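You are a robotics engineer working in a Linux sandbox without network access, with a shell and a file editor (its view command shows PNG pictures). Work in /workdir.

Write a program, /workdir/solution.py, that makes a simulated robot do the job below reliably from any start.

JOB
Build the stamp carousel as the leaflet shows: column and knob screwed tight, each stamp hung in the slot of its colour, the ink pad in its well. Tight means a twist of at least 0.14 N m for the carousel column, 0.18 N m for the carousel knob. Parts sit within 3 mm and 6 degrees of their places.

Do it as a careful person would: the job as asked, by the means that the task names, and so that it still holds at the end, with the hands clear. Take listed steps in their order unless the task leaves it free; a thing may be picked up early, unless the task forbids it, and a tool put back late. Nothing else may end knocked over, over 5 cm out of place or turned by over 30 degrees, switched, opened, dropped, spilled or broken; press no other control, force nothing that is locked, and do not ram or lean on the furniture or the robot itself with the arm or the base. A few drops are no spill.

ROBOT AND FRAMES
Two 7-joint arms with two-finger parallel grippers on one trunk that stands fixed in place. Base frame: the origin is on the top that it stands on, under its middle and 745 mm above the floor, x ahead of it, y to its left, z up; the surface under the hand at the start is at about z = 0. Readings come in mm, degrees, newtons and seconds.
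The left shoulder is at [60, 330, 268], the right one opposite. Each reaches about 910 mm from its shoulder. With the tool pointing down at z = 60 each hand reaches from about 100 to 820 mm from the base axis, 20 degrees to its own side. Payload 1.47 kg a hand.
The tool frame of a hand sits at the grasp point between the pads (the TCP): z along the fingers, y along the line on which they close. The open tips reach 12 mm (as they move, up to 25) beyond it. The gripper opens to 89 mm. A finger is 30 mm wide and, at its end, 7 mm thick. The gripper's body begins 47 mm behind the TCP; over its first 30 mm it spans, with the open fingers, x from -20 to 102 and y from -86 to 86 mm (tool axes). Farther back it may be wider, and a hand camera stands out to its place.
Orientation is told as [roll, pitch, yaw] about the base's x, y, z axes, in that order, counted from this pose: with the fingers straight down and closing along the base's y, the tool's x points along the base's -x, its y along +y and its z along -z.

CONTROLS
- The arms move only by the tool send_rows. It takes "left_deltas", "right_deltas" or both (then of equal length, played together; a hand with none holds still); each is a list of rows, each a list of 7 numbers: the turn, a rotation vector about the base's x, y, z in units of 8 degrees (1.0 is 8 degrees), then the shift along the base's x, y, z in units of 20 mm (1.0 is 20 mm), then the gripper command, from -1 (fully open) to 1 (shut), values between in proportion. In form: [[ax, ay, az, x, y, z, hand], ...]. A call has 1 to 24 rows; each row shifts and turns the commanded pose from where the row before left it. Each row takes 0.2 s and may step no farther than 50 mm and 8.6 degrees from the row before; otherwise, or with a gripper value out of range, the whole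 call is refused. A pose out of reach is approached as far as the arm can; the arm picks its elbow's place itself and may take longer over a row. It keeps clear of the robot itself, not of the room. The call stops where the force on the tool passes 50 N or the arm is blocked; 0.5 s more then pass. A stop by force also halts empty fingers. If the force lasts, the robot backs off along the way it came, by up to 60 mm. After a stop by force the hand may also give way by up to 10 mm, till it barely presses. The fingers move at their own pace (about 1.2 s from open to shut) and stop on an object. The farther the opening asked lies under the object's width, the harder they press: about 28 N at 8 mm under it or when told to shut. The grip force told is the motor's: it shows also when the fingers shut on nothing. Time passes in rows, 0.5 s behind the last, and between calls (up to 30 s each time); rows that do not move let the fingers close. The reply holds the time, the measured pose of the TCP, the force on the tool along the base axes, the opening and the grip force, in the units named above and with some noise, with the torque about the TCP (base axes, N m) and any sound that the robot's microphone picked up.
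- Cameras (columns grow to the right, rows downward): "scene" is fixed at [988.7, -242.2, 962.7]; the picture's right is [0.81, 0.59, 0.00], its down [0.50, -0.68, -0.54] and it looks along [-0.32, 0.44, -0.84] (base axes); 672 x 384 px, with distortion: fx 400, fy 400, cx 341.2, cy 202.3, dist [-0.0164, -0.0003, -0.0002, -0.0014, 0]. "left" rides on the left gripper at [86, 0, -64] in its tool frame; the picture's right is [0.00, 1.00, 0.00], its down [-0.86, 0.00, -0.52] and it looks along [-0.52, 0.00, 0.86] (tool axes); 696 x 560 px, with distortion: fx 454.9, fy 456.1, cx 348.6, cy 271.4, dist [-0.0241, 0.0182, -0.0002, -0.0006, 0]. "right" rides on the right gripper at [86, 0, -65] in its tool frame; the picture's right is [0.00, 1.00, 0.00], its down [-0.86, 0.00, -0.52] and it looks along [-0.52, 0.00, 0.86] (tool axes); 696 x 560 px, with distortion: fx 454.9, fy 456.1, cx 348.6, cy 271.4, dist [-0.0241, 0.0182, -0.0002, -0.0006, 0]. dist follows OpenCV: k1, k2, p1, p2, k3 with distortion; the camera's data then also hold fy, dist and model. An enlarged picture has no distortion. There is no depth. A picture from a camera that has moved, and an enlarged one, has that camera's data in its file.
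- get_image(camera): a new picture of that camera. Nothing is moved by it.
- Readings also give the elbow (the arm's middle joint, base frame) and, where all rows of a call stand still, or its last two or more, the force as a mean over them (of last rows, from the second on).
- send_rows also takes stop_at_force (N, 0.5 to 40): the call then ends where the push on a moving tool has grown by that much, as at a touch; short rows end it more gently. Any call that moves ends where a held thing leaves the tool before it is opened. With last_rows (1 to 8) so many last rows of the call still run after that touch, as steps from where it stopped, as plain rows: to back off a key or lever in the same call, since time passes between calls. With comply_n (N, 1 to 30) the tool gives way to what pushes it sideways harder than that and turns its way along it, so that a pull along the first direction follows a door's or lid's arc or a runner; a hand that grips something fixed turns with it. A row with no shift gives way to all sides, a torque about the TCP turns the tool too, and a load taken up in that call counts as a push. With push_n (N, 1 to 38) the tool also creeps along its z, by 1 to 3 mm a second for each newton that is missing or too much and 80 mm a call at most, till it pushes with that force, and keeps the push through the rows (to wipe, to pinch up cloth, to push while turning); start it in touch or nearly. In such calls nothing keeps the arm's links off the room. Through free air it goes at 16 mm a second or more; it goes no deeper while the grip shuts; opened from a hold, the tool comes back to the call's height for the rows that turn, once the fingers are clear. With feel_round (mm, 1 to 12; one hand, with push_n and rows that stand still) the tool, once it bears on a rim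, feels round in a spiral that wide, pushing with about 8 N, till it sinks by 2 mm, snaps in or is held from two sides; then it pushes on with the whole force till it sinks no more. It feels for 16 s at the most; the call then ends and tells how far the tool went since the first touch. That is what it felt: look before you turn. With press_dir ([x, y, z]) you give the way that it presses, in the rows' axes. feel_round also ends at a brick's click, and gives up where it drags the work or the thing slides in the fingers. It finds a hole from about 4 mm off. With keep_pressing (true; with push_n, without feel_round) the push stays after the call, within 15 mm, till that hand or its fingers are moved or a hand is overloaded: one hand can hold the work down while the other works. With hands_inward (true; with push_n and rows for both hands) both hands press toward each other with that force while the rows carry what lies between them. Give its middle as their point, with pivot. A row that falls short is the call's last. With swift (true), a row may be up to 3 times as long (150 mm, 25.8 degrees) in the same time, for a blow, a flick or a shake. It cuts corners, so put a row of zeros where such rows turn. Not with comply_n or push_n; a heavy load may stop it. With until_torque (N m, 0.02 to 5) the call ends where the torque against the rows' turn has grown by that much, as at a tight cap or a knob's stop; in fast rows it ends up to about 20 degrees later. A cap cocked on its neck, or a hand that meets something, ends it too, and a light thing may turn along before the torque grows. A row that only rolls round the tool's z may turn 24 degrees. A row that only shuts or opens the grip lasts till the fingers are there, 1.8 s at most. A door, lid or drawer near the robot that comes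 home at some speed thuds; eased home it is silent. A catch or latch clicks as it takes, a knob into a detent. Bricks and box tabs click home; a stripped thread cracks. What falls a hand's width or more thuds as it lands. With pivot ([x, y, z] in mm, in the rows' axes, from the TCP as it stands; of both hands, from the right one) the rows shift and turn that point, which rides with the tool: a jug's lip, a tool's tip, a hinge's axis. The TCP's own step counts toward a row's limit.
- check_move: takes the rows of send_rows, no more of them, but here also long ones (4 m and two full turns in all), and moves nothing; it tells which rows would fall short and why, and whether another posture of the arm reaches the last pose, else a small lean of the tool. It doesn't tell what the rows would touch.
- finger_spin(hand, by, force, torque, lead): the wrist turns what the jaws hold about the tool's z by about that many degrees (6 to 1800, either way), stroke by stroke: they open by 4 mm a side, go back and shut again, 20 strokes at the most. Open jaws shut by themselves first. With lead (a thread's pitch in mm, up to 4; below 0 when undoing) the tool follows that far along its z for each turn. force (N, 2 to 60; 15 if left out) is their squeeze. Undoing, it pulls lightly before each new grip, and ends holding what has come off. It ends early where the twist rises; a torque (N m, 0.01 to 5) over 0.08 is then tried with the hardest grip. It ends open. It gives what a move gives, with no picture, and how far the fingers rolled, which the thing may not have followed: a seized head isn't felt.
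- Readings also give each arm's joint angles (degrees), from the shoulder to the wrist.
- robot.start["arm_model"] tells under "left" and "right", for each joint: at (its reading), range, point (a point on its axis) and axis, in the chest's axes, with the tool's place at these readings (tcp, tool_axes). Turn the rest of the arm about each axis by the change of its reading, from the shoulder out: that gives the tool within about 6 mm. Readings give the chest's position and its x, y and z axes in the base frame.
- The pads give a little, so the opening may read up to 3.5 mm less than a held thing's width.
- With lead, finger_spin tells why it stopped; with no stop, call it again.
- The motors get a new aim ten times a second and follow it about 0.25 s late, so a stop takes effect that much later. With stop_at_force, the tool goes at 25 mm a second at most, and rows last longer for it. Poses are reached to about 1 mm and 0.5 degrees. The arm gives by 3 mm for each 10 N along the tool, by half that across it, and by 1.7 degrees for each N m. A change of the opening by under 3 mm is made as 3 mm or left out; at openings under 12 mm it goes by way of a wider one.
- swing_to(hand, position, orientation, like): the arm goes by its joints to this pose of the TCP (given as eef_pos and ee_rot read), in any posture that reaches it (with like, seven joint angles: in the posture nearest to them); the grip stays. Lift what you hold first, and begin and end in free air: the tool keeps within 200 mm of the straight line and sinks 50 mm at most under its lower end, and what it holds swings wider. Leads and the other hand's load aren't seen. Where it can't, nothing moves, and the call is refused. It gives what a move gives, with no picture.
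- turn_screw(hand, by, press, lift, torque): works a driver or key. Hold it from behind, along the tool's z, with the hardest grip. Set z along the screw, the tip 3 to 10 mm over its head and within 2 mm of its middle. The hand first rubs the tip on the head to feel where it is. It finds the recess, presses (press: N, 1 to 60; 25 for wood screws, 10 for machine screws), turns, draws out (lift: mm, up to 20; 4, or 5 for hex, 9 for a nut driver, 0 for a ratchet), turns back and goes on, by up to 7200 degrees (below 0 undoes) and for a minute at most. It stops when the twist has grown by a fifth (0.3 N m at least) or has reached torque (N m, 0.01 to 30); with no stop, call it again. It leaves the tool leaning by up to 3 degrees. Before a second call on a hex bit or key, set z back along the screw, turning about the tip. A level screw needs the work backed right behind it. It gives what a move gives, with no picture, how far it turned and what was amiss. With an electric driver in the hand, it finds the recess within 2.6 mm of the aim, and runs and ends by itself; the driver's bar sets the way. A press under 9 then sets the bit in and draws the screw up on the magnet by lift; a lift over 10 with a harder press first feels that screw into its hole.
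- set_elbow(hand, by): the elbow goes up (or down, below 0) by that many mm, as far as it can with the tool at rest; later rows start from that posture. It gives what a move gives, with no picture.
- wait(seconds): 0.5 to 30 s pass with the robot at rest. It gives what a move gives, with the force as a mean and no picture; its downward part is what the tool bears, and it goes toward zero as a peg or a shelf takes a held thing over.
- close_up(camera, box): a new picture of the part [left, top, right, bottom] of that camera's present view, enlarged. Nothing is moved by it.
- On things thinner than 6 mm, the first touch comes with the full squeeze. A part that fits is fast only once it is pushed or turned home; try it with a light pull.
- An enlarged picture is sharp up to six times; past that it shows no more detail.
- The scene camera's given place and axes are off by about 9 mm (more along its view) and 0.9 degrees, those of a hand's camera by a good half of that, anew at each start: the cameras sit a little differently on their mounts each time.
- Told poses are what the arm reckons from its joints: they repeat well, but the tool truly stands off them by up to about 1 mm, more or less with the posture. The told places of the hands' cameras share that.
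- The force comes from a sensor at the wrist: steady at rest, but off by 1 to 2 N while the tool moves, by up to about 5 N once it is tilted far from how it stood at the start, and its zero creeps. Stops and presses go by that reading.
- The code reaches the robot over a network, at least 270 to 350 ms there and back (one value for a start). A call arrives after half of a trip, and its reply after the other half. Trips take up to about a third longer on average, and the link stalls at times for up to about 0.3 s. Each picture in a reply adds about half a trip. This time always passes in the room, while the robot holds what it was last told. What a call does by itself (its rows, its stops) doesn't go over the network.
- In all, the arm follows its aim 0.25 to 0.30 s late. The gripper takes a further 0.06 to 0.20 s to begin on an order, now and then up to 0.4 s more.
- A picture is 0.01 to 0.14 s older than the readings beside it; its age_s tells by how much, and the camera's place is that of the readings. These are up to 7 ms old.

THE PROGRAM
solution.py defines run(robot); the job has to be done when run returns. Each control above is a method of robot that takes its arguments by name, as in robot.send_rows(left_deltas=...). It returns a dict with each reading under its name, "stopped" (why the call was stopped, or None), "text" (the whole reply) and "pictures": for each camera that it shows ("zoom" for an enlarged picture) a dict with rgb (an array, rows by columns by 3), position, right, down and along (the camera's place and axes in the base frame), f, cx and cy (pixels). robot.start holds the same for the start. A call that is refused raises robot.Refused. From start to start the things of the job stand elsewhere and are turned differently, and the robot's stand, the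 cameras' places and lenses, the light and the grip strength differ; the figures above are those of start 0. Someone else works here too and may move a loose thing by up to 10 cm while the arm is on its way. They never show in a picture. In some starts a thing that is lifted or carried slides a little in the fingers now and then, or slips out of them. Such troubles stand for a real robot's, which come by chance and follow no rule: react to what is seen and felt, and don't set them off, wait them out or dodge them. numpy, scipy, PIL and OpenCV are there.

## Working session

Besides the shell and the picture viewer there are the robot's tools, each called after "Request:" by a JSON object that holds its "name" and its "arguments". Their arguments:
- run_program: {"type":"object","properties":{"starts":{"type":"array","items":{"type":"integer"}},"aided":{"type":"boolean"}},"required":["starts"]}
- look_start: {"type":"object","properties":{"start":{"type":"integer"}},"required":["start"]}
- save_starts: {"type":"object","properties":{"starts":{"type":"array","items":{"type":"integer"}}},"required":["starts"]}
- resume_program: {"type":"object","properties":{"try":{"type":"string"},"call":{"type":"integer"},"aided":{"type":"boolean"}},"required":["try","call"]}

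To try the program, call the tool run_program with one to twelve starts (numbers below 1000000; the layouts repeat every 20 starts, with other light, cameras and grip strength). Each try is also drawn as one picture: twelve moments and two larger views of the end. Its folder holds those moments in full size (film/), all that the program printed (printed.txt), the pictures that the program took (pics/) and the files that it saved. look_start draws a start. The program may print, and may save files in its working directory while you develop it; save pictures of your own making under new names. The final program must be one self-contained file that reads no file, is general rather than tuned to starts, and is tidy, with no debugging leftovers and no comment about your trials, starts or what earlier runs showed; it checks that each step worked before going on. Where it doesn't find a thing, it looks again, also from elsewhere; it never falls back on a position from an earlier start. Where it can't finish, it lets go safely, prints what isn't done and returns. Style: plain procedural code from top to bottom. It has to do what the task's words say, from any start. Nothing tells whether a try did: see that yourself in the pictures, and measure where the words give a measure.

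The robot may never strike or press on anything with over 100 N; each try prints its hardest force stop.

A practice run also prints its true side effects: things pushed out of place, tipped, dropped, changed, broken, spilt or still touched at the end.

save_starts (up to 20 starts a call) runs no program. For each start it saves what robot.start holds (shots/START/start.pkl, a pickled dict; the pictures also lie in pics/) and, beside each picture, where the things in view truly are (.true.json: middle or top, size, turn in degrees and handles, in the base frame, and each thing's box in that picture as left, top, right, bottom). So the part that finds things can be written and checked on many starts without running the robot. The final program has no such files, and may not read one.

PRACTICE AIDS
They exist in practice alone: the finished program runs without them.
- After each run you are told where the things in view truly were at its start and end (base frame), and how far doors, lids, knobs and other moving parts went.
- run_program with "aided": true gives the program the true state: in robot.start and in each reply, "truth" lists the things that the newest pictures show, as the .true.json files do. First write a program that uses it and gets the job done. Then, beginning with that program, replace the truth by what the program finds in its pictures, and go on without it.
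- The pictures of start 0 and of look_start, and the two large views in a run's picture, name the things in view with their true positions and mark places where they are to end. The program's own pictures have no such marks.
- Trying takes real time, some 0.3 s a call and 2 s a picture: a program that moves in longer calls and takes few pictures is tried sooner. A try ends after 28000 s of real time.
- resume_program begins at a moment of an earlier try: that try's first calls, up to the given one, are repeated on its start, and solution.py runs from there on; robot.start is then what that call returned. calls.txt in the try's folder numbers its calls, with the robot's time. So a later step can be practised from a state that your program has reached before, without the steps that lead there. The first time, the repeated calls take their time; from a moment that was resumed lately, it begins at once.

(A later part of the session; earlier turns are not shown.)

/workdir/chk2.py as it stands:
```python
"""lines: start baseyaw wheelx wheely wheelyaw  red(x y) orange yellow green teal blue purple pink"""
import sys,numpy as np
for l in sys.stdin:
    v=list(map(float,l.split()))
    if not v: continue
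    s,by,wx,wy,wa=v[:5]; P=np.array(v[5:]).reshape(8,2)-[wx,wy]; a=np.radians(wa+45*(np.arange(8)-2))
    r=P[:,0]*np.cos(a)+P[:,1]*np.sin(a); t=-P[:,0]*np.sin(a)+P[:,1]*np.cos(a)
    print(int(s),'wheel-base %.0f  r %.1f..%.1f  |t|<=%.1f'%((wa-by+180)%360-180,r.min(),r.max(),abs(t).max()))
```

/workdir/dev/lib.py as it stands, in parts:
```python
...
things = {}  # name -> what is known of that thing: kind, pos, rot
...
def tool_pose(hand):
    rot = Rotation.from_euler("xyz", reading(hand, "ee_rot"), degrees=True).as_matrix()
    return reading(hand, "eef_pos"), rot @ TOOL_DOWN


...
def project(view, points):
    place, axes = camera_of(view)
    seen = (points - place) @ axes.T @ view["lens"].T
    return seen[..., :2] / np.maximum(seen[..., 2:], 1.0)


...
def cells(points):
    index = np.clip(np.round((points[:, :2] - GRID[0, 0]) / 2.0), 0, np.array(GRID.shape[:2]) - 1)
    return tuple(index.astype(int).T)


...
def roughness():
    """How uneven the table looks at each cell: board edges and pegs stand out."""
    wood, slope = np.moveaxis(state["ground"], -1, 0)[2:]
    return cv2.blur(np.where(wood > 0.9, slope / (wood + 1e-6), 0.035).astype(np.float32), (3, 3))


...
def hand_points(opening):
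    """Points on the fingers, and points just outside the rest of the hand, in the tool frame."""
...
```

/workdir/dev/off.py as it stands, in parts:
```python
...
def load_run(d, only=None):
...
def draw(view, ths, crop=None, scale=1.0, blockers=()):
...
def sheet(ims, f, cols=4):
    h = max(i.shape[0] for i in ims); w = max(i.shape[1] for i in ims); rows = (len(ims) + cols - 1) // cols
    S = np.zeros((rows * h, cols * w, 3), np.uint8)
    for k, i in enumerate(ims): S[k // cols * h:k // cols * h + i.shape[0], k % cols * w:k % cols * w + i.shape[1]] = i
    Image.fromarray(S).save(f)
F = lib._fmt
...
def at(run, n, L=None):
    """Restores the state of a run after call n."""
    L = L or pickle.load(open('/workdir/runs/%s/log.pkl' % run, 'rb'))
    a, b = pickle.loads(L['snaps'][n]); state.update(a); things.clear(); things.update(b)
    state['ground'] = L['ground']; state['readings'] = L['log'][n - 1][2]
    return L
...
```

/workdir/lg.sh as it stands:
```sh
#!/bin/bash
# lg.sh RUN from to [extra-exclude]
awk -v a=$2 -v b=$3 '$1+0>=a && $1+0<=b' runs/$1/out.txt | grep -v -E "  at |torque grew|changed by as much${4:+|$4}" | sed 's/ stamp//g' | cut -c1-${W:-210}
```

Request:
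{"name": "run_program", "arguments": {"starts": [804,813,810,814,817,801,805,808,811,812]}}

```text
start 804: the program ran to its end; ended at 1113 s after 509 calls; force stops 0; side effects: none; picture: runs/042_start804/film.png
truly, at the start (base frame, mm): stamp carousel base middle [595.0, 227.0, 16.0], turned -93.0 degrees; bearing ring middle [590.0, 20.0, 21.0], turned 0.0 degrees; red office stamp middle [537.0, 714.0, 30.0], turned -34.0 degrees; orange office stamp middle [421.0, 469.0, 38.0], turned 17.0 degrees; yellow office stamp middle [674.0, 649.0, 38.0], turned -101.0 degrees; green office stamp middle [484.0, 486.0, 38.0], turned 90.0 degrees; teal office stamp middle [584.0, 556.0, 38.0], turned -173.0 degrees; blue office stamp middle [745.0, 481.0, 13.0], turned 93.0 degrees; purple office stamp middle [639.0, 508.0, 38.0], turned -9.0 degrees; pink office stamp middle [422.0, 646.0, 38.0], turned 178.0 degrees; slotted wheel middle [491.0, -135.0, 22.0], turned -12.0 degrees; spacer sleeve middle [426.0, -17.0, 16.0], turned 72.0 degrees; clip dish middle [651.0, -71.0, 15.0], turned 72.0 degrees; blue ink pad tin middle [408.0, 549.0, 18.0], turned -9.0 degrees; carousel column middle [435.0, 20.0, 67.0], turned 0.0 degrees; carousel knob middle [684.0, -242.0, 16.0], turned -42.0 degrees
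truly, at the end (base frame, mm): stamp carousel base middle [595.0, 227.0, 16.0], turned -93.0 degrees; red office stamp middle [539.0, 274.0, 73.0], turned -82.0 degrees; orange office stamp middle [554.0, 232.0, 73.0], turned 45.0 degrees; yellow office stamp middle [595.0, 214.0, 73.0], turned -42.0 degrees; green office stamp middle [636.0, 229.0, 73.0], turned 28.0 degrees; teal office stamp middle [654.0, 269.0, 73.0], turned -161.0 degrees; blue office stamp middle [639.0, 311.0, 73.0], turned -20.0 degrees; purple office stamp middle [600.0, 328.0, 73.0], turned 64.0 degrees; pink office stamp middle [557.0, 314.0, 73.0], turned 84.0 degrees; slotted wheel middle [596.0, 271.0, 90.0], turned -92.0 degrees; clip dish middle [597.0, 271.0, 128.0], turned 84.0 degrees; blue ink pad tin middle [570.0, 143.0, 22.0], turned -93.0 degrees; carousel knob middle [597.0, 272.0, 141.0], turned -55.0 degrees; stamp board middle [540.0, 555.0, 4.0], turned 90.0 degrees; stamp carousel leaflet middle [264.0, 245.0, 133.0], turned 90.0 degrees; yellow t-shirt middle [229.0, 674.0, 30.0], its own corners (two of the hem, then the upper outer ends) [[247.0, 771.0, 6.0], [305.0, 621.0, 7.0], [265.0, 631.0, 6.0], [185.0, 754.0, 9.0]], the middle of its top edge [222.0, 646.0, 8.0], 22% lying open
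The carousel is built.

start 813: the program ran to its end; ended at 1319 s after 564 calls; force stops 0; side effects: none; picture: runs/042_start813/film.png
truly, at the start (base frame, mm): stamp carousel base middle [575.0, 268.0, 16.0], turned 91.0 degrees; bearing ring middle [590.0, 20.0, 21.0], turned 0.0 degrees; red office stamp middle [579.0, 662.0, 38.0], turned 145.0 degrees; orange office stamp middle [559.0, 491.0, 38.0], turned -13.0 degrees; yellow office stamp middle [632.0, 474.0, 38.0], turned 9.0 degrees; green office stamp middle [599.0, 579.0, 38.0], turned -58.0 degrees; teal office stamp middle [670.0, 529.0, 38.0], turned 63.0 degrees; blue office stamp middle [451.0, 660.0, 38.0], turned -131.0 degrees; purple office stamp middle [362.0, 627.0, 30.0], turned -136.0 degrees; pink office stamp middle [752.0, 628.0, 13.0], turned 85.0 degrees; slotted wheel middle [488.0, -194.0, 21.0], turned -4.0 degrees; spacer sleeve middle [609.0, -36.0, 16.0], turned -129.0 degrees; clip dish middle [630.0, -140.0, 15.0], turned 0.0 degrees; blue ink pad tin middle [424.0, 482.0, 18.0], turned 172.0 degrees; carousel column middle [435.0, 20.0, 67.0], turned 0.0 degrees; carousel knob middle [747.0, -171.0, 16.0], turned -26.0 degrees
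truly, at the end (base frame, mm): stamp carousel base middle [575.0, 268.0, 16.0], turned 91.0 degrees; red office stamp middle [633.0, 222.0, 73.0], turned 114.0 degrees; orange office stamp middle [617.0, 265.0, 73.0], turned 18.0 degrees; yellow office stamp middle [576.0, 280.0, 73.0], turned -126.0 degrees; green office stamp middle [535.0, 264.0, 73.0], turned -73.0 degrees; teal office stamp middle [518.0, 223.0, 73.0], turned 47.0 degrees; blue office stamp middle [534.0, 183.0, 73.0], turned -132.0 degrees; purple office stamp middle [575.0, 165.0, 73.0], turned 4.0 degrees; pink office stamp middle [617.0, 182.0, 73.0], turned -62.0 degrees; slotted wheel middle [576.0, 223.0, 90.0], turned 90.0 degrees; clip dish middle [576.0, 222.0, 128.0], turned 38.0 degrees; blue ink pad tin middle [595.0, 353.0, 22.0], turned -89.0 degrees; carousel knob middle [576.0, 223.0, 141.0], turned -7.0 degrees; stamp board middle [540.0, 555.0, 4.0], turned 90.0 degrees; stamp carousel leaflet middle [266.0, 240.0, 133.0], turned 87.0 degrees; yellow t-shirt middle [229.0, 674.0, 30.0], its own corners (two of the hem, then the upper outer ends) [[247.0, 771.0, 6.0], [305.0, 621.0, 7.0], [265.0, 631.0, 6.0], [185.0, 754.0, 9.0]], the middle of its top edge [222.0, 646.0, 8.0], 22% lying open
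The carousel is built.

start 810: the program ran to its end; ended at 2018 s after 866 calls; force stops 0; side effects: none; picture: runs/042_start810/film.png
truly, at the start (base frame, mm): stamp carousel base middle [589.0, 253.0, 16.0], turned 179.0 degrees; bearing ring middle [578.0, 23.0, 21.0], turned 3.0 degrees; red office stamp middle [582.0, 581.0, 38.0], turned 158.0 degrees; orange office stamp middle [490.0, 508.0, 38.0], turned -105.0 degrees; yellow office stamp middle [362.0, 543.0, 30.0], turned -137.0 degrees; green office stamp middle [345.0, 480.0, 13.0], turned -81.0 degrees; teal office stamp middle [749.0, 553.0, 13.0], turned 94.0 degrees; blue office stamp middle [714.0, 691.0, 30.0], turned -35.0 degrees; purple office stamp middle [601.0, 695.0, 30.0], turned -178.0 degrees; pink office stamp middle [426.0, 645.0, 38.0], turned 11.0 degrees; slotted wheel middle [505.0, -132.0, 22.0], turned -66.0 degrees; spacer sleeve middle [632.0, 3.0, 16.0], turned -149.0 degrees; clip dish middle [707.0, -152.0, 12.0], turned 68.0 degrees; blue ink pad tin middle [507.0, 686.0, 16.0], turned -170.0 degrees; carousel column middle [423.0, 16.0, 67.0], turned 3.0 degrees; carousel knob middle [668.0, -48.0, 24.0], turned 139.0 degrees
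truly, at the end (base frame, mm): stamp carousel base middle [589.0, 253.0, 16.0], turned 179.0 degrees; red office stamp middle [635.0, 310.0, 73.0], turned -143.0 degrees; orange office stamp middle [595.0, 293.0, 73.0], turned -22.0 degrees; yellow office stamp middle [576.0, 252.0, 73.0], turned 102.0 degrees; green office stamp middle [593.0, 213.0, 73.0], turned 60.0 degrees; teal office stamp middle [633.0, 194.0, 73.0], turned 15.0 degrees; blue office stamp middle [674.0, 212.0, 73.0], turned -100.0 degrees; purple office stamp middle [692.0, 252.0, 73.0], turned 151.0 degrees; pink office stamp middle [675.0, 293.0, 73.0], turned 26.0 degrees; slotted wheel middle [634.0, 252.0, 90.0], turned 179.0 degrees; clip dish middle [634.0, 252.0, 128.0], turned 36.0 degrees; blue ink pad tin middle [505.0, 274.0, 22.0], turned -1.0 degrees; carousel knob middle [634.0, 252.0, 141.0], turned 156.0 degrees; stamp board middle [540.0, 555.0, 4.0], turned 90.0 degrees; stamp carousel leaflet middle [260.0, 245.0, 133.0], turned 90.0 degrees; yellow t-shirt middle [229.0, 674.0, 30.0], its own corners (two of the hem, then the upper outer ends) [[247.0, 771.0, 6.0], [305.0, 621.0, 7.0], [265.0, 631.0, 6.0], [185.0, 754.0, 9.0]], the middle of its top edge [222.0, 646.0, 8.0], 22% lying open
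wheel: stopped in row 9 (left hand): the held thing left the tool; the commanded pose is now the measured one
orange stamp: stopped in row 10 (left hand): the held thing left the tool; the commanded pose is now the measured one
orange stamp: stopped in row 11 (left hand): the held thing left the tool; the commanded pose is now the measured one
yellow stamp: stopped in row 4 (left hand): the held thing left the tool; the commanded pose is now the measured one
green stamp: stopped in row 10 (left hand): the held thing left the tool; the commanded pose is now the measured one
green stamp: the fingers did not get hold of the green stamp
green stamp: the fingers did not get hold of the green stamp
green stamp: the fingers did not get hold of the green stamp
green stamp: the fingers did not get hold of the green stamp
green stamp: stopped in row 11 (left hand): the held thing left the tool; the commanded pose is now the measured one
The carousel is built.

start 814: the program ran to its end; ended at 1162 s after 510 calls; force stops 0; side effects: none; picture: runs/042_start814/film.png
truly, at the start (base frame, mm): stamp carousel base middle [551.0, 262.0, 16.0], turned 4.0 degrees; bearing ring middle [590.0, 20.0, 21.0], turned 0.0 degrees; red office stamp middle [528.0, 703.0, 30.0], turned 133.0 degrees; orange office stamp middle [651.0, 737.0, 13.0], turned 174.0 degrees; yellow office stamp middle [469.0, 660.0, 38.0], turned 46.0 degrees; green office stamp middle [567.0, 516.0, 38.0], turned -162.0 degrees; teal office stamp middle [572.0, 628.0, 38.0], turned -151.0 degrees; blue office stamp middle [705.0, 546.0, 30.0], turned 128.0 degrees; purple office stamp middle [649.0, 622.0, 38.0], turned -80.0 degrees; pink office stamp middle [598.0, 692.0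, 30.0], turned -76.0 degrees; slotted wheel middle [472.0, -103.0, 22.0], turned 100.0 degrees; spacer sleeve middle [601.0, -222.0, 8.0], turned -8.0 degrees; clip dish middle [650.0, -115.0, 15.0], turned 18.0 degrees; blue ink pad tin middle [421.0, 529.0, 18.0], turned -135.0 degrees; carousel column middle [435.0, 20.0, 67.0], turned 0.0 degrees; carousel knob middle [670.0, -47.0, 24.0], turned 77.0 degrees
truly, at the end (base frame, mm): stamp carousel base middle [551.0, 262.0, 16.0], turned 4.0 degrees; red office stamp middle [510.0, 201.0, 73.0], turned 33.0 degrees; orange office stamp middle [551.0, 221.0, 73.0], turned 37.0 degrees; yellow office stamp middle [563.0, 264.0, 73.0], turned 15.0 degrees; green office stamp middle [545.0, 304.0, 73.0], turned -128.0 degrees; teal office stamp middle [502.0, 317.0, 73.0], turned 92.0 degrees; blue office stamp middle [462.0, 297.0, 73.0], turned 72.0 degrees; purple office stamp middle [448.0, 255.0, 73.0], turned -104.0 degrees; pink office stamp middle [468.0, 216.0, 73.0], turned -56.0 degrees; slotted wheel middle [506.0, 260.0, 90.0], turned 4.0 degrees; clip dish middle [506.0, 259.0, 128.0], turned 34.0 degrees; blue ink pad tin middle [638.0, 247.0, 22.0], turned -176.0 degrees; carousel knob middle [506.0, 259.0, 141.0], turned 78.0 degrees; stamp board middle [540.0, 555.0, 4.0], turned 90.0 degrees; stamp carousel leaflet middle [261.0, 248.0, 133.0], turned 92.0 degrees; yellow t-shirt middle [229.0, 674.0, 30.0], its own corners (two of the hem, then the upper outer ends) [[247.0, 771.0, 6.0], [305.0, 621.0, 7.0], [265.0, 631.0, 6.0], [185.0, 754.0, 9.0]], the middle of its top edge [222.0, 646.0, 8.0], 22% lying open
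yellow stamp: the yellow stamp slipped out of the fingers
The carousel is built.

start 817: the program ran to its end; ended at 1339 s after 563 calls; force stops 0; side effects: none; picture: runs/042_start817/film.png
truly, at the start (base frame, mm): stamp carousel base middle [588.0, 238.0, 16.0], turned 31.0 degrees; bearing ring middle [590.0, 20.0, 21.0], turned 0.0 degrees; red office stamp middle [708.0, 677.0, 30.0], turned 127.0 degrees; orange office stamp middle [633.0, 601.0, 38.0], turned 23.0 degrees; yellow office stamp middle [508.0, 643.0, 38.0], turned 67.0 degrees; green office stamp middle [745.0, 568.0, 13.0], turned -97.0 degrees; teal office stamp middle [654.0, 485.0, 38.0], turned 49.0 degrees; blue office stamp middle [714.0, 492.0, 30.0], turned -77.0 degrees; purple office stamp middle [645.0, 555.0, 38.0], turned 90.0 degrees; pink office stamp middle [568.0, 593.0, 38.0], turned -57.0 degrees; slotted wheel middle [472.0, -103.0, 22.0], turned 100.0 degrees; spacer sleeve middle [573.0, -224.0, 8.0], turned -5.0 degrees; clip dish middle [666.0, -191.0, 14.0], turned 0.0 degrees; blue ink pad tin middle [410.0, 543.0, 18.0], turned -166.0 degrees; carousel column middle [435.0, 20.0, 67.0], turned 0.0 degrees; carousel knob middle [636.0, -132.0, 24.0], turned -13.0 degrees
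truly, at the end (base frame, mm): stamp carousel base middle [588.0, 238.0, 16.0], turned 31.0 degrees; red office stamp middle [579.0, 164.0, 73.0], turned -115.0 degrees; orange office stamp middle [605.0, 200.0, 73.0], turned -21.0 degrees; yellow office stamp middle [598.0, 244.0, 73.0], turned 100.0 degrees; green office stamp middle [563.0, 270.0, 73.0], turned 157.0 degrees; teal office stamp middle [520.0, 263.0, 73.0], turned -24.0 degrees; blue office stamp middle [493.0, 227.0, 73.0], turned -90.0 degrees; purple office stamp middle [501.0, 183.0, 73.0], turned 31.0 degrees; pink office stamp middle [537.0, 158.0, 73.0], turned -175.0 degrees; slotted wheel middle [549.0, 214.0, 90.0], turned 32.0 degrees; clip dish middle [550.0, 214.0, 128.0], turned 73.0 degrees; blue ink pad tin middle [671.0, 264.0, 22.0], turned -148.0 degrees; carousel knob middle [550.0, 214.0, 141.0], turned 57.0 degrees; stamp board middle [540.0, 555.0, 4.0], turned 90.0 degrees; stamp carousel leaflet middle [260.0, 245.0, 133.0], turned 90.0 degrees; yellow t-shirt middle [229.0, 674.0, 30.0], its own corners (two of the hem, then the upper outer ends) [[247.0, 771.0, 6.0], [305.0, 621.0, 7.0], [265.0, 631.0, 6.0], [185.0, 754.0, 9.0]], the middle of its top edge [222.0, 646.0, 8.0], 22% lying open
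sleeve: stopped in row 14 (left hand): the held thing left the tool; the commanded pose is now the measured one
green stamp: the green stamp slipped out of the fingers
green stamp: stopped in row 5 (left hand): the held thing left the tool; the commanded pose is now the measured one
The carousel is built.

start 801: the program ran to its end; ended at 1268 s after 540 calls; force stops 0; side effects: none; picture: runs/042_start801/film.png
truly, at the start (base frame, mm): stamp carousel base middle [551.0, 239.0, 16.0], turned -112.0 degrees; bearing ring middle [590.0, 20.0, 21.0], turned 0.0 degrees; red office stamp middle [647.0, 710.0, 30.0], turned -154.0 degrees; orange office stamp middle [580.0, 534.0, 38.0], turned 9.0 degrees; yellow office stamp middle [546.0, 467.0, 38.0], turned 179.0 degrees; green office stamp middle [648.0, 546.0, 38.0], turned -55.0 degrees; teal office stamp middle [442.0, 528.0, 38.0], turned -84.0 degrees; blue office stamp middle [558.0, 732.0, 13.0], turned 1.0 degrees; purple office stamp middle [591.0, 611.0, 38.0], turned 78.0 degrees; pink office stamp middle [744.0, 573.0, 13.0], turned 106.0 degrees; slotted wheel middle [484.0, -109.0, 22.0], turned 15.0 degrees; spacer sleeve middle [510.0, 20.0, 16.0], turned 0.0 degrees; clip dish middle [657.0, -47.0, 15.0], turned -173.0 degrees; blue ink pad tin middle [426.0, 652.0, 18.0], turned 153.0 degrees; carousel column middle [435.0, 20.0, 67.0], turned 0.0 degrees; carousel knob middle [715.0, -147.0, 16.0], turned -106.0 degrees
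truly, at the end (base frame, mm): stamp carousel base middle [551.0, 240.0, 16.0], turned -112.0 degrees; red office stamp middle [513.0, 304.0, 73.0], turned 151.0 degrees; orange office stamp middle [514.0, 261.0, 73.0], turned 15.0 degrees; yellow office stamp middle [544.0, 230.0, 73.0], turned -146.0 degrees; green office stamp middle [588.0, 227.0, 73.0], turned -139.0 degrees; teal office stamp middle [620.0, 258.0, 73.0], turned -138.0 degrees; blue office stamp middle [621.0, 302.0, 73.0], turned -142.0 degrees; purple office stamp middle [591.0, 335.0, 73.0], turned 145.0 degrees; pink office stamp middle [546.0, 335.0, 73.0], turned -103.0 degrees; slotted wheel middle [567.0, 281.0, 90.0], turned -114.0 degrees; clip dish middle [568.0, 282.0, 128.0], turned -171.0 degrees; blue ink pad tin middle [500.0, 169.0, 22.0], turned 68.0 degrees; carousel knob middle [567.0, 281.0, 141.0], turned -152.0 degrees; stamp board middle [540.0, 555.0, 4.0], turned 90.0 degrees; stamp carousel leaflet middle [266.0, 238.0, 133.0], turned 88.0 degrees; yellow t-shirt middle [229.0, 674.0, 30.0], its own corners (two of the hem, then the upper outer ends) [[247.0, 771.0, 6.0], [305.0, 621.0, 7.0], [265.0, 631.0, 6.0], [185.0, 754.0, 9.0]], the middle of its top edge [222.0, 646.0, 8.0], 22% lying open
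The carousel is built.

start 805: the program ran to its end; ended at 1235 s after 531 calls; force stops 0; side effects: none; picture: runs/042_start805/film.png
truly, at the start (base frame, mm): stamp carousel base middle [512.0, 271.0, 16.0], turned -105.0 degrees; bearing ring middle [590.0, 20.0, 21.0], turned 0.0 degrees; red office stamp middle [712.0, 626.0, 30.0], turned -52.0 degrees; orange office stamp middle [539.0, 735.0, 13.0], turned 6.0 degrees; yellow office stamp middle [744.0, 570.0, 13.0], turned -105.0 degrees; green office stamp middle [483.0, 647.0, 38.0], turned -99.0 degrees; teal office stamp middle [598.0, 712.0, 30.0], turned 10.0 degrees; blue office stamp middle [470.0, 475.0, 38.0], turned -64.0 degrees; purple office stamp middle [416.0, 658.0, 38.0], turned 138.0 degrees; pink office stamp middle [598.0, 503.0, 38.0], turned 128.0 degrees; slotted wheel middle [492.0, -186.0, 22.0], turned 84.0 degrees; spacer sleeve middle [631.0, -43.0, 16.0], turned 42.0 degrees; clip dish middle [709.0, -149.0, 12.0], turned 29.0 degrees; blue ink pad tin middle [480.0, 555.0, 18.0], turned -164.0 degrees; carousel column middle [435.0, 20.0, 67.0], turned 0.0 degrees; carousel knob middle [718.0, -59.0, 16.0], turned 40.0 degrees
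truly, at the end (base frame, mm): stamp carousel base middle [512.0, 271.0, 16.0], turned -105.0 degrees; red office stamp middle [468.0, 330.0, 73.0], turned -94.0 degrees; orange office stamp middle [474.0, 286.0, 73.0], turned -169.0 degrees; yellow office stamp middle [509.0, 258.0, 73.0], turned -43.0 degrees; green office stamp middle [553.0, 265.0, 73.0], turned 111.0 degrees; teal office stamp middle [579.0, 300.0, 73.0], turned -33.0 degrees; blue office stamp middle [574.0, 345.0, 73.0], turned -47.0 degrees; purple office stamp middle [538.0, 372.0, 73.0], turned -149.0 degrees; pink office stamp middle [495.0, 365.0, 73.0], turned 52.0 degrees; slotted wheel middle [524.0, 315.0, 90.0], turned -105.0 degrees; clip dish middle [524.0, 315.0, 128.0], turned 67.0 degrees; blue ink pad tin middle [471.0, 195.0, 22.0], turned 75.0 degrees; carousel knob middle [524.0, 315.0, 141.0], turned 71.0 degrees; stamp board middle [540.0, 555.0, 4.0], turned 90.0 degrees; stamp carousel leaflet middle [259.0, 255.0, 133.0], turned 86.0 degrees; yellow t-shirt middle [229.0, 674.0, 30.0], its own corners (two of the hem, then the upper outer ends) [[247.0, 771.0, 6.0], [305.0, 621.0, 7.0], [265.0, 631.0, 6.0], [185.0, 754.0, 9.0]], the middle of its top edge [222.0, 646.0, 8.0], 22% lying open
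The carousel is built.

start 808: the program ran to its end; ended at 1278 s after 554 calls; force stops 0; side effects: none; picture: runs/042_start808/film.png
truly, at the start (base frame, mm): stamp carousel base middle [615.0, 214.0, 16.0], turned -15.0 degrees; bearing ring middle [590.0, 20.0, 21.0], turned 0.0 degrees; red office stamp middle [512.0, 626.0, 38.0], turned -95.0 degrees; orange office stamp middle [626.0, 599.0, 38.0], turned -144.0 degrees; yellow office stamp middle [427.0, 490.0, 38.0], turned 14.0 degrees; green office stamp middle [636.0, 536.0, 38.0], turned -115.0 degrees; teal office stamp middle [412.0, 543.0, 38.0], turned 1.0 degrees; blue office stamp middle [520.0, 544.0, 38.0], turned -133.0 degrees; purple office stamp middle [733.0, 504.0, 13.0], turned 102.0 degrees; pink office stamp middle [528.0, 746.0, 13.0], turned -10.0 degrees; slotted wheel middle [475.0, -176.0, 22.0], turned -97.0 degrees; spacer sleeve middle [638.0, -29.0, 16.0], turned 72.0 degrees; clip dish middle [629.0, -86.0, 15.0], turned 91.0 degrees; blue ink pad tin middle [718.0, 633.0, 14.0], turned -164.0 degrees; carousel column middle [435.0, 20.0, 67.0], turned 0.0 degrees; carousel knob middle [686.0, -69.0, 24.0], turned 5.0 degrees
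truly, at the end (base frame, mm): stamp carousel base middle [615.0, 214.0, 16.0], turned -15.0 degrees; red office stamp middle [556.0, 170.0, 73.0], turned 130.0 degrees; orange office stamp middle [601.0, 174.0, 73.0], turned 127.0 degrees; yellow office stamp middle [628.0, 210.0, 73.0], turned -74.0 degrees; green office stamp middle [622.0, 254.0, 73.0], turned -174.0 degrees; teal office stamp middle [587.0, 281.0, 73.0], turned 75.0 degrees; blue office stamp middle [544.0, 276.0, 73.0], turned 108.0 degrees; purple office stamp middle [518.0, 240.0, 73.0], turned -90.0 degrees; pink office stamp middle [521.0, 196.0, 73.0], turned 19.0 degrees; slotted wheel middle [572.0, 225.0, 90.0], turned -15.0 degrees; clip dish middle [572.0, 226.0, 128.0], turned 86.0 degrees; blue ink pad tin middle [692.0, 173.0, 22.0], turned 165.0 degrees; carousel knob middle [571.0, 225.0, 141.0], turned -54.0 degrees; stamp board middle [531.0, 565.0, 4.0], turned 86.0 degrees; stamp carousel leaflet middle [260.0, 245.0, 133.0], turned 90.0 degrees; yellow t-shirt middle [229.0, 674.0, 30.0], its own corners (two of the hem, then the upper outer ends) [[247.0, 771.0, 6.0], [305.0, 621.0, 7.0], [265.0, 631.0, 6.0], [185.0, 754.0, 9.0]], the middle of its top edge [222.0, 646.0, 8.0], 22% lying open
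The carousel is built.

start 811: the program ran to its end; ended at 1113 s after 489 calls; force stops 0; side effects: none; picture: runs/042_start811/film.png
truly, at the start (base frame, mm): stamp carousel base middle [596.0, 206.0, 16.0], turned -166.0 degrees; bearing ring middle [590.0, 20.0, 21.0], turned 0.0 degrees; red office stamp middle [576.0, 503.0, 38.0], turned 27.0 degrees; orange office stamp middle [749.0, 573.0, 13.0], turned 106.0 degrees; yellow office stamp middle [547.0, 713.0, 30.0], turned -31.0 degrees; green office stamp middle [513.0, 573.0, 38.0], turned -26.0 degrees; teal office stamp middle [401.0, 473.0, 38.0], turned 9.0 degrees; blue office stamp middle [452.0, 528.0, 38.0], turned -124.0 degrees; purple office stamp middle [587.0, 599.0, 38.0], turned -50.0 degrees; pink office stamp middle [523.0, 644.0, 38.0], turned -78.0 degrees; slotted wheel middle [477.0, -181.0, 22.0], turned -62.0 degrees; spacer sleeve middle [510.0, 20.0, 16.0], turned 0.0 degrees; clip dish middle [638.0, -130.0, 15.0], turned 166.0 degrees; blue ink pad tin middle [669.0, 705.0, 14.0], turned -81.0 degrees; carousel column middle [435.0, 20.0, 67.0], turned 0.0 degrees; carousel knob middle [676.0, -64.0, 24.0], turned -27.0 degrees
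truly, at the end (base frame, mm): stamp carousel base middle [596.0, 206.0, 16.0], turned -166.0 degrees; red office stamp middle [624.0, 272.0, 73.0], turned -61.0 degrees; orange office stamp middle [590.0, 245.0, 73.0], turned -62.0 degrees; yellow office stamp middle [585.0, 199.0, 73.0], turned -59.0 degrees; green office stamp middle [613.0, 166.0, 73.0], turned 7.0 degrees; teal office stamp middle [658.0, 162.0, 73.0], turned -95.0 degrees; blue office stamp middle [691.0, 189.0, 73.0], turned 177.0 degrees; purple office stamp middle [696.0, 234.0, 73.0], turned -63.0 degrees; pink office stamp middle [667.0, 269.0, 73.0], turned -121.0 degrees; slotted wheel middle [640.0, 217.0, 90.0], turned -163.0 degrees; clip dish middle [640.0, 217.0, 128.0], turned -154.0 degrees; blue ink pad tin middle [509.0, 205.0, 22.0], turned -166.0 degrees; carousel knob middle [640.0, 217.0, 141.0], turned -79.0 degrees; stamp board middle [540.0, 555.0, 4.0], turned 90.0 degrees; stamp carousel leaflet middle [261.0, 257.0, 133.0], turned 88.0 degrees; yellow t-shirt middle [229.0, 674.0, 30.0], its own corners (two of the hem, then the upper outer ends) [[247.0, 771.0, 6.0], [305.0, 621.0, 7.0], [265.0, 631.0, 6.0], [185.0, 754.0, 9.0]], the middle of its top edge [222.0, 646.0, 8.0], 22% lying open
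The carousel is built.

start 812: the program ran to its end; ended at 1150 s after 501 calls; force stops 0; side effects: none; picture: runs/042_start812/film.png
truly, at the start (base frame, mm): stamp carousel base middle [551.0, 267.0, 16.0], turned -27.0 degrees; bearing ring middle [590.0, 20.0, 21.0], turned 0.0 degrees; red office stamp middle [568.0, 667.0, 38.0], turned 7.0 degrees; orange office stamp middle [440.0, 576.0, 38.0], turned 40.0 degrees; yellow office stamp middle [458.0, 728.0, 13.0], turned -5.0 degrees; green office stamp middle [516.0, 648.0, 38.0], turned 111.0 degrees; teal office stamp middle [494.0, 552.0, 38.0], turned -137.0 degrees; blue office stamp middle [664.0, 658.0, 38.0], turned 106.0 degrees; purple office stamp middle [636.0, 574.0, 38.0], turned 123.0 degrees; pink office stamp middle [708.0, 519.0, 30.0], turned 12.0 degrees; slotted wheel middle [556.0, -195.0, 21.0], turned 7.0 degrees; spacer sleeve middle [533.0, -16.0, 16.0], turned 85.0 degrees; clip dish middle [622.0, -53.0, 15.0], turned 105.0 degrees; blue ink pad tin middle [415.0, 496.0, 18.0], turned 118.0 degrees; carousel column middle [435.0, 20.0, 67.0], turned 0.0 degrees; carousel knob middle [698.0, -146.0, 16.0], turned -159.0 degrees
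truly, at the end (base frame, mm): stamp carousel base middle [551.0, 267.0, 16.0], turned -27.0 degrees; red office stamp middle [485.0, 237.0, 73.0], turned 39.0 degrees; orange office stamp middle [529.0, 233.0, 73.0], turned -46.0 degrees; yellow office stamp middle [563.0, 261.0, 73.0], turned -154.0 degrees; green office stamp middle [566.0, 305.0, 73.0], turned 99.0 degrees; teal office stamp middle [537.0, 340.0, 73.0], turned -105.0 degrees; blue office stamp middle [493.0, 343.0, 73.0], turned 5.0 degrees; purple office stamp middle [459.0, 314.0, 73.0], turned 7.0 degrees; pink office stamp middle [456.0, 270.0, 73.0], turned 14.0 degrees; slotted wheel middle [510.0, 288.0, 90.0], turned -27.0 degrees; clip dish middle [511.0, 287.0, 128.0], turned -168.0 degrees; blue ink pad tin middle [619.0, 211.0, 22.0], turned 153.0 degrees; carousel knob middle [511.0, 288.0, 141.0], turned -95.0 degrees; stamp board middle [540.0, 555.0, 4.0], turned 90.0 degrees; stamp carousel leaflet middle [256.0, 269.0, 133.0], turned 89.0 degrees; yellow t-shirt middle [229.0, 674.0, 30.0], its own corners (two of the hem, then the upper outer ends) [[247.0, 771.0, 6.0], [305.0, 621.0, 7.0], [265.0, 631.0, 6.0], [185.0, 754.0, 9.0]], the middle of its top edge [222.0, 646.0, 8.0], 22% lying open
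The carousel is built.
```

```bash
cd /workdir && python3 chk2.py <<'E'
804 -93 596 271 -92 539 274 554 232 595 214 636 229 654 269 639 311 600 328 557 314
813 91 576 223 90 633 222 617 265 576 280 535 264 518 223 534 183 575 165 617 182
810 179 634 252 179 635 310 595 293 576 252 593 213 633 194 674 212 692 252 675 293
814 4 506 260 4 510 201 551 221 563 264 545 304 502 317 462 297 448 255 468 216
817 31 549 214 32 579 164 605 200 598 244 563 270 520 263 493 227 501 183 537 158
801 -112 567 281 -114 513 304 514 261 544 230 588 227 620 258 621 302 591 335 546 335
805 -105 524 315 -105 468 330 474 286 509 258 553 265 579 300 574 345 538 372 495 365
808 -15 572 225 -15 556 170 601 174 628 210 622 254 587 281 544 276 518 240 521 196
811 -166 640 217 -163 624 272 590 245 585 199 613 166 658 162 691 189 696 234 667 269
812 -27 510 288 -27 485 237 529 233 563 261 566 305 537 340 493 343 459 314 456 270
E
W=200 ./lg.sh 042_start810 0 900 "found|slid|slots|in place" | grep -E "green|missed|TROUBLE|leant" | cut -c1-190 | tail -50
```

```text
804 wheel-base 1  r 57.0..58.7  |t|<=2.0
813 wheel-base -1  r 57.0..58.7  |t|<=1.4
810 wheel-base 0  r 56.6..58.0  |t|<=1.0
814 wheel-base 0  r 57.1..59.5  |t|<=0.9
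817 wheel-base 1  r 56.9..58.3  |t|<=1.4
801 wheel-base -2  r 55.9..59.1  |t|<=1.0
805 wheel-base 0  r 57.0..58.9  |t|<=1.2
808 wheel-base 0  r 56.0..58.7  |t|<=1.3
811 wheel-base 3  r 57.3..58.6  |t|<=1.2
812 wheel-base 0  r 56.8..59.5  |t|<=1.1
610 1412s seen <green [628.2 475.9 8.0] t0.0>-4 y-33.6> 1.09 was <green [628.8 476.2 9.0] t0.0>73 y-33.6> 
613 1420s gripped green 0.00 21.60 27.20
616 1426s TROUBLE stopped in row 10 (left hand): the held thing left the tool; the commanded pose is now the measured one
622 1435s plan green direct left [38 59 22 7.50] 0 0.00 [643.4 410.1 74.0] [-135.00 [0.0 0.0 -0.0]]
624 1440s doubt <green [643.4 410.1 8.0] t0.0>-65 y-0.0> [<green [642.3 408.5 -0.0] t0.0>-95 y0.6> 0.18] 
624 1440s plan green relay left [38 59 22 7.50] -15 2.29 [644.9 414.9 29.1] [-124.53 [-12.4 8.5 0.0]]
627 1452s seen <green [615.3 371.0 15.0] t94.0>56 y-66.8> 0.93 was <green [615.0 371.4 15.0] t94.0>55 y-67.3> 
631 1461s missed 6.35 False 35.90
633 1464s TROUBLE the fingers did not get hold of the green
637 1471s plan green relay left [38 59 22 7.50] 15 3.57 [645.2 414.5 29.1] [55.57 [-12.4 8.5 0.0]]
640 1481s seen <green [615.8 372.7 15.0] t94.0>56 y-59.2> 0.94 was <green [615.3 371.0 15.0] t94.0>56 y-66.8> 
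644 1490s missed 10.42 False 35.60
646 1493s TROUBLE the fingers did not get hold of the green
650 1502s plan green relay left [38 59 22 7.50] -15 5.30 [645.6 416.3 29.1] [-124.43 [-12.4 8.5 0.0]]
653 1514s seen <green [615.2 370.8 15.0] t94.0>56 y-58.6> 0.95 was <green [615.8 372.7 15.0] t94.0>56 y-59.2> 
657 1523s missed 12.49 False 35.60
659 1526s TROUBLE the fingers did not get hold of the green
726 1679s plan green relay left [38 59 22 7.50] 15 6.58 [645.0 414.3 29.1] [55.60 [-12.4 8.5 0.0]]
729 1693s seen <green [615.7 372.7 15.0] t94.0>56 y-54.0> 0.95 was <green [615.2 370.8 15.0] t94.0>56 y-58.6> 
733 1702s missed 13.10 False 35.90
735 1705s TROUBLE the fingers did not get hold of the green
740 1715s plan green relay left [25 35 59.50 8] 15 7.72 [630.3 400.1 28.5] [146.08 [-11.7 -10.2 0.0]]
743 1724s seen <green [614.7 372.2 15.0] t94.0>56 y-54.0> 0.99 was <green [615.7 372.7 15.0] t94.0>56 y-54.0> 
748 1735s gripped green 8.49 60.10 26.00
750 1738s rest <green [615.2 464.8 13.9] t90.0>110 y-159.8> 17.09 [-160.00 [0.4 0.1 -0.0]]
752 1744s held <green [-2.8 30.7 24.0] t91.2>-88 y-176.2> 0.81 was <green [-1.4 31.9 22.3] t89.6>-90 y174.0> 
754 1752s touch 33.80 <green [614.8 465.0 22.0] t90.4>110 y-158.9> [-0.7 0.0 0.2]
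757 1757s plan green relay left [38 59 22 7.50] 45 3.04 [593.8 521.7 37.6] [110.24 [-42.2 -15.6 0.0]]
760 1765s seen <green [619.8 468.5 23.1] t94.0>113 y-149.6> 0.97 was <green [614.8 465.0 22.0] t90.4>110 y-158.9> 
763 1774s gripped green 0.00 22.10 26.80
765 1776s rest <green [550.0 466.0 0.0] t0.0>-40 y-12.0> 5.61 [-40.00 [-31.3 -37.7 0.0]]
767 1787s TROUBLE stopped in row 11 (left hand): the held thing left the tool; the commanded pose is now the measured one
774 1802s doubt <green [549.1 466.5 0.1] t0.2>75 y-12.1> [<green [546.9 465.5 0.0] t0.0>-29 y-12.1> 0.01] 
774 1802s plan green relay left [25 35 59.50 8] -15 8.55 [570.0 371.4 36.5] [-96.68 [-14.4 5.8 0.0]]
777 1817s seen <green [539.1 359.3 15.1] t94.0>-7 y166.1> 0.98 was <green [538.2 364.9 23.1] t94.0>-7 y166.9> 
780 1826s gripped green 0.00 60.10 25.70
782 1829s rest <green [539.1 509.2 13.9] t90.0>-110 y-20.1> 17.84 [160.00 [-0.3 0.1 0.0]]
784 1836s held <green [-6.7 -29.7 20.8] t91.5>89 y29.6> 0.82 was <green [-6.5 -29.7 18.6] t89.7>90 y-0.9> 
786 1844s touch 33.60 <green [539.1 508.7 21.6] t89.5>-110 y-31.9> [-0.4 -0.1 0.4]
789 1848s plan green relay left [38 59 22 7.50] 45 3.68 [518.1 452.0 37.3] [-110.39 [42.2 -15.7 0.0]]
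792 1856s seen <green [539.5 507.8 23.1] t94.0>-112 y40.0> 1.00 was <green [539.1 508.7 21.6] t89.5>-110 y-31.9> 
795 1864s gripped green 0.00 21.60 26.80
797 1867s rest <green [550.0 466.0 0.0] t0.0>-40 y-38.0> 5.55 [-40.00 [-31.6 -37.3 0.0]]
800 1875s held <green [29.5 0.7 53.6] t134.8>180 y176.8> 0.81 was <green [31.6 0.8 52.6] t131.1>-180 y176.9> 
802 1883s touch 34.90 <green [549.8 466.9 9.3] t0.3>-83 y-37.8> [-0.3 -0.6 -0.3]
805 1888s plan green direct left [38 59 22 7.50] 0 0.02 [549.9 466.6 75.3] [-135.00 [0.3 0.0 -0.0]]
808 1894s seen <green [549.7 465.8 8.0] t0.0>-27 y-37.8> 1.07 was <green [549.8 466.9 9.3] t0.3>-83 y-37.8> 
811 1902s gripped green 0.00 22.10 26.70
815 1910s held <green [-0.7 -0.0 68.6] t179.0>132 y82.9> 0.75 was <green [-0.1 -0.0 67.1] t179.8>-90 y83.0> 
823 1928s hung <green [591.5 210.6 41.6] t0.3>15 y-38.6> <green [591.8 211.4 42.9] t0.0>0 y-136.6> [-0.5 0.3 0.3]
```

```bash
cd /workdir/dev && cat > t63.py <<'E'
from off import *
L, V, T = load_run('/workdir/runs/042_start810', only=[626, 627])
at('042_start810', 630, L)
pos, rot = tool_pose('left'); f = pos + hand_points(36)[0] @ rot.T; tips = f[f[:, 2] < f[:, 2].min() + 9]
print(F(pos), f[:, 2].min())
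v = [v for v in V if v['n'] == 626][0]; im = draw(v, [things['green stamp']])
for q in project(v, tips): cv2.circle(im, tuple(int(x) for x in q), 1, (255, 0, 0))
r = roughness(); m = np.clip(r / 0.03 * 255, 0, 255).astype(np.uint8); m = np.dstack([m] * 3); m[cells(tips)] = (255, 0, 0)
print(r[cells(tips)].max())
sheet([im, cv2.resize(m[120:280, 320:480], None, fx=3.5, fy=3.5, interpolation=0)], '/workdir/v/a.png', 2)
E
python3 t63.py
```

```text
[646.9 415.8 35.8] 8.163822868519429
0.02796265
```

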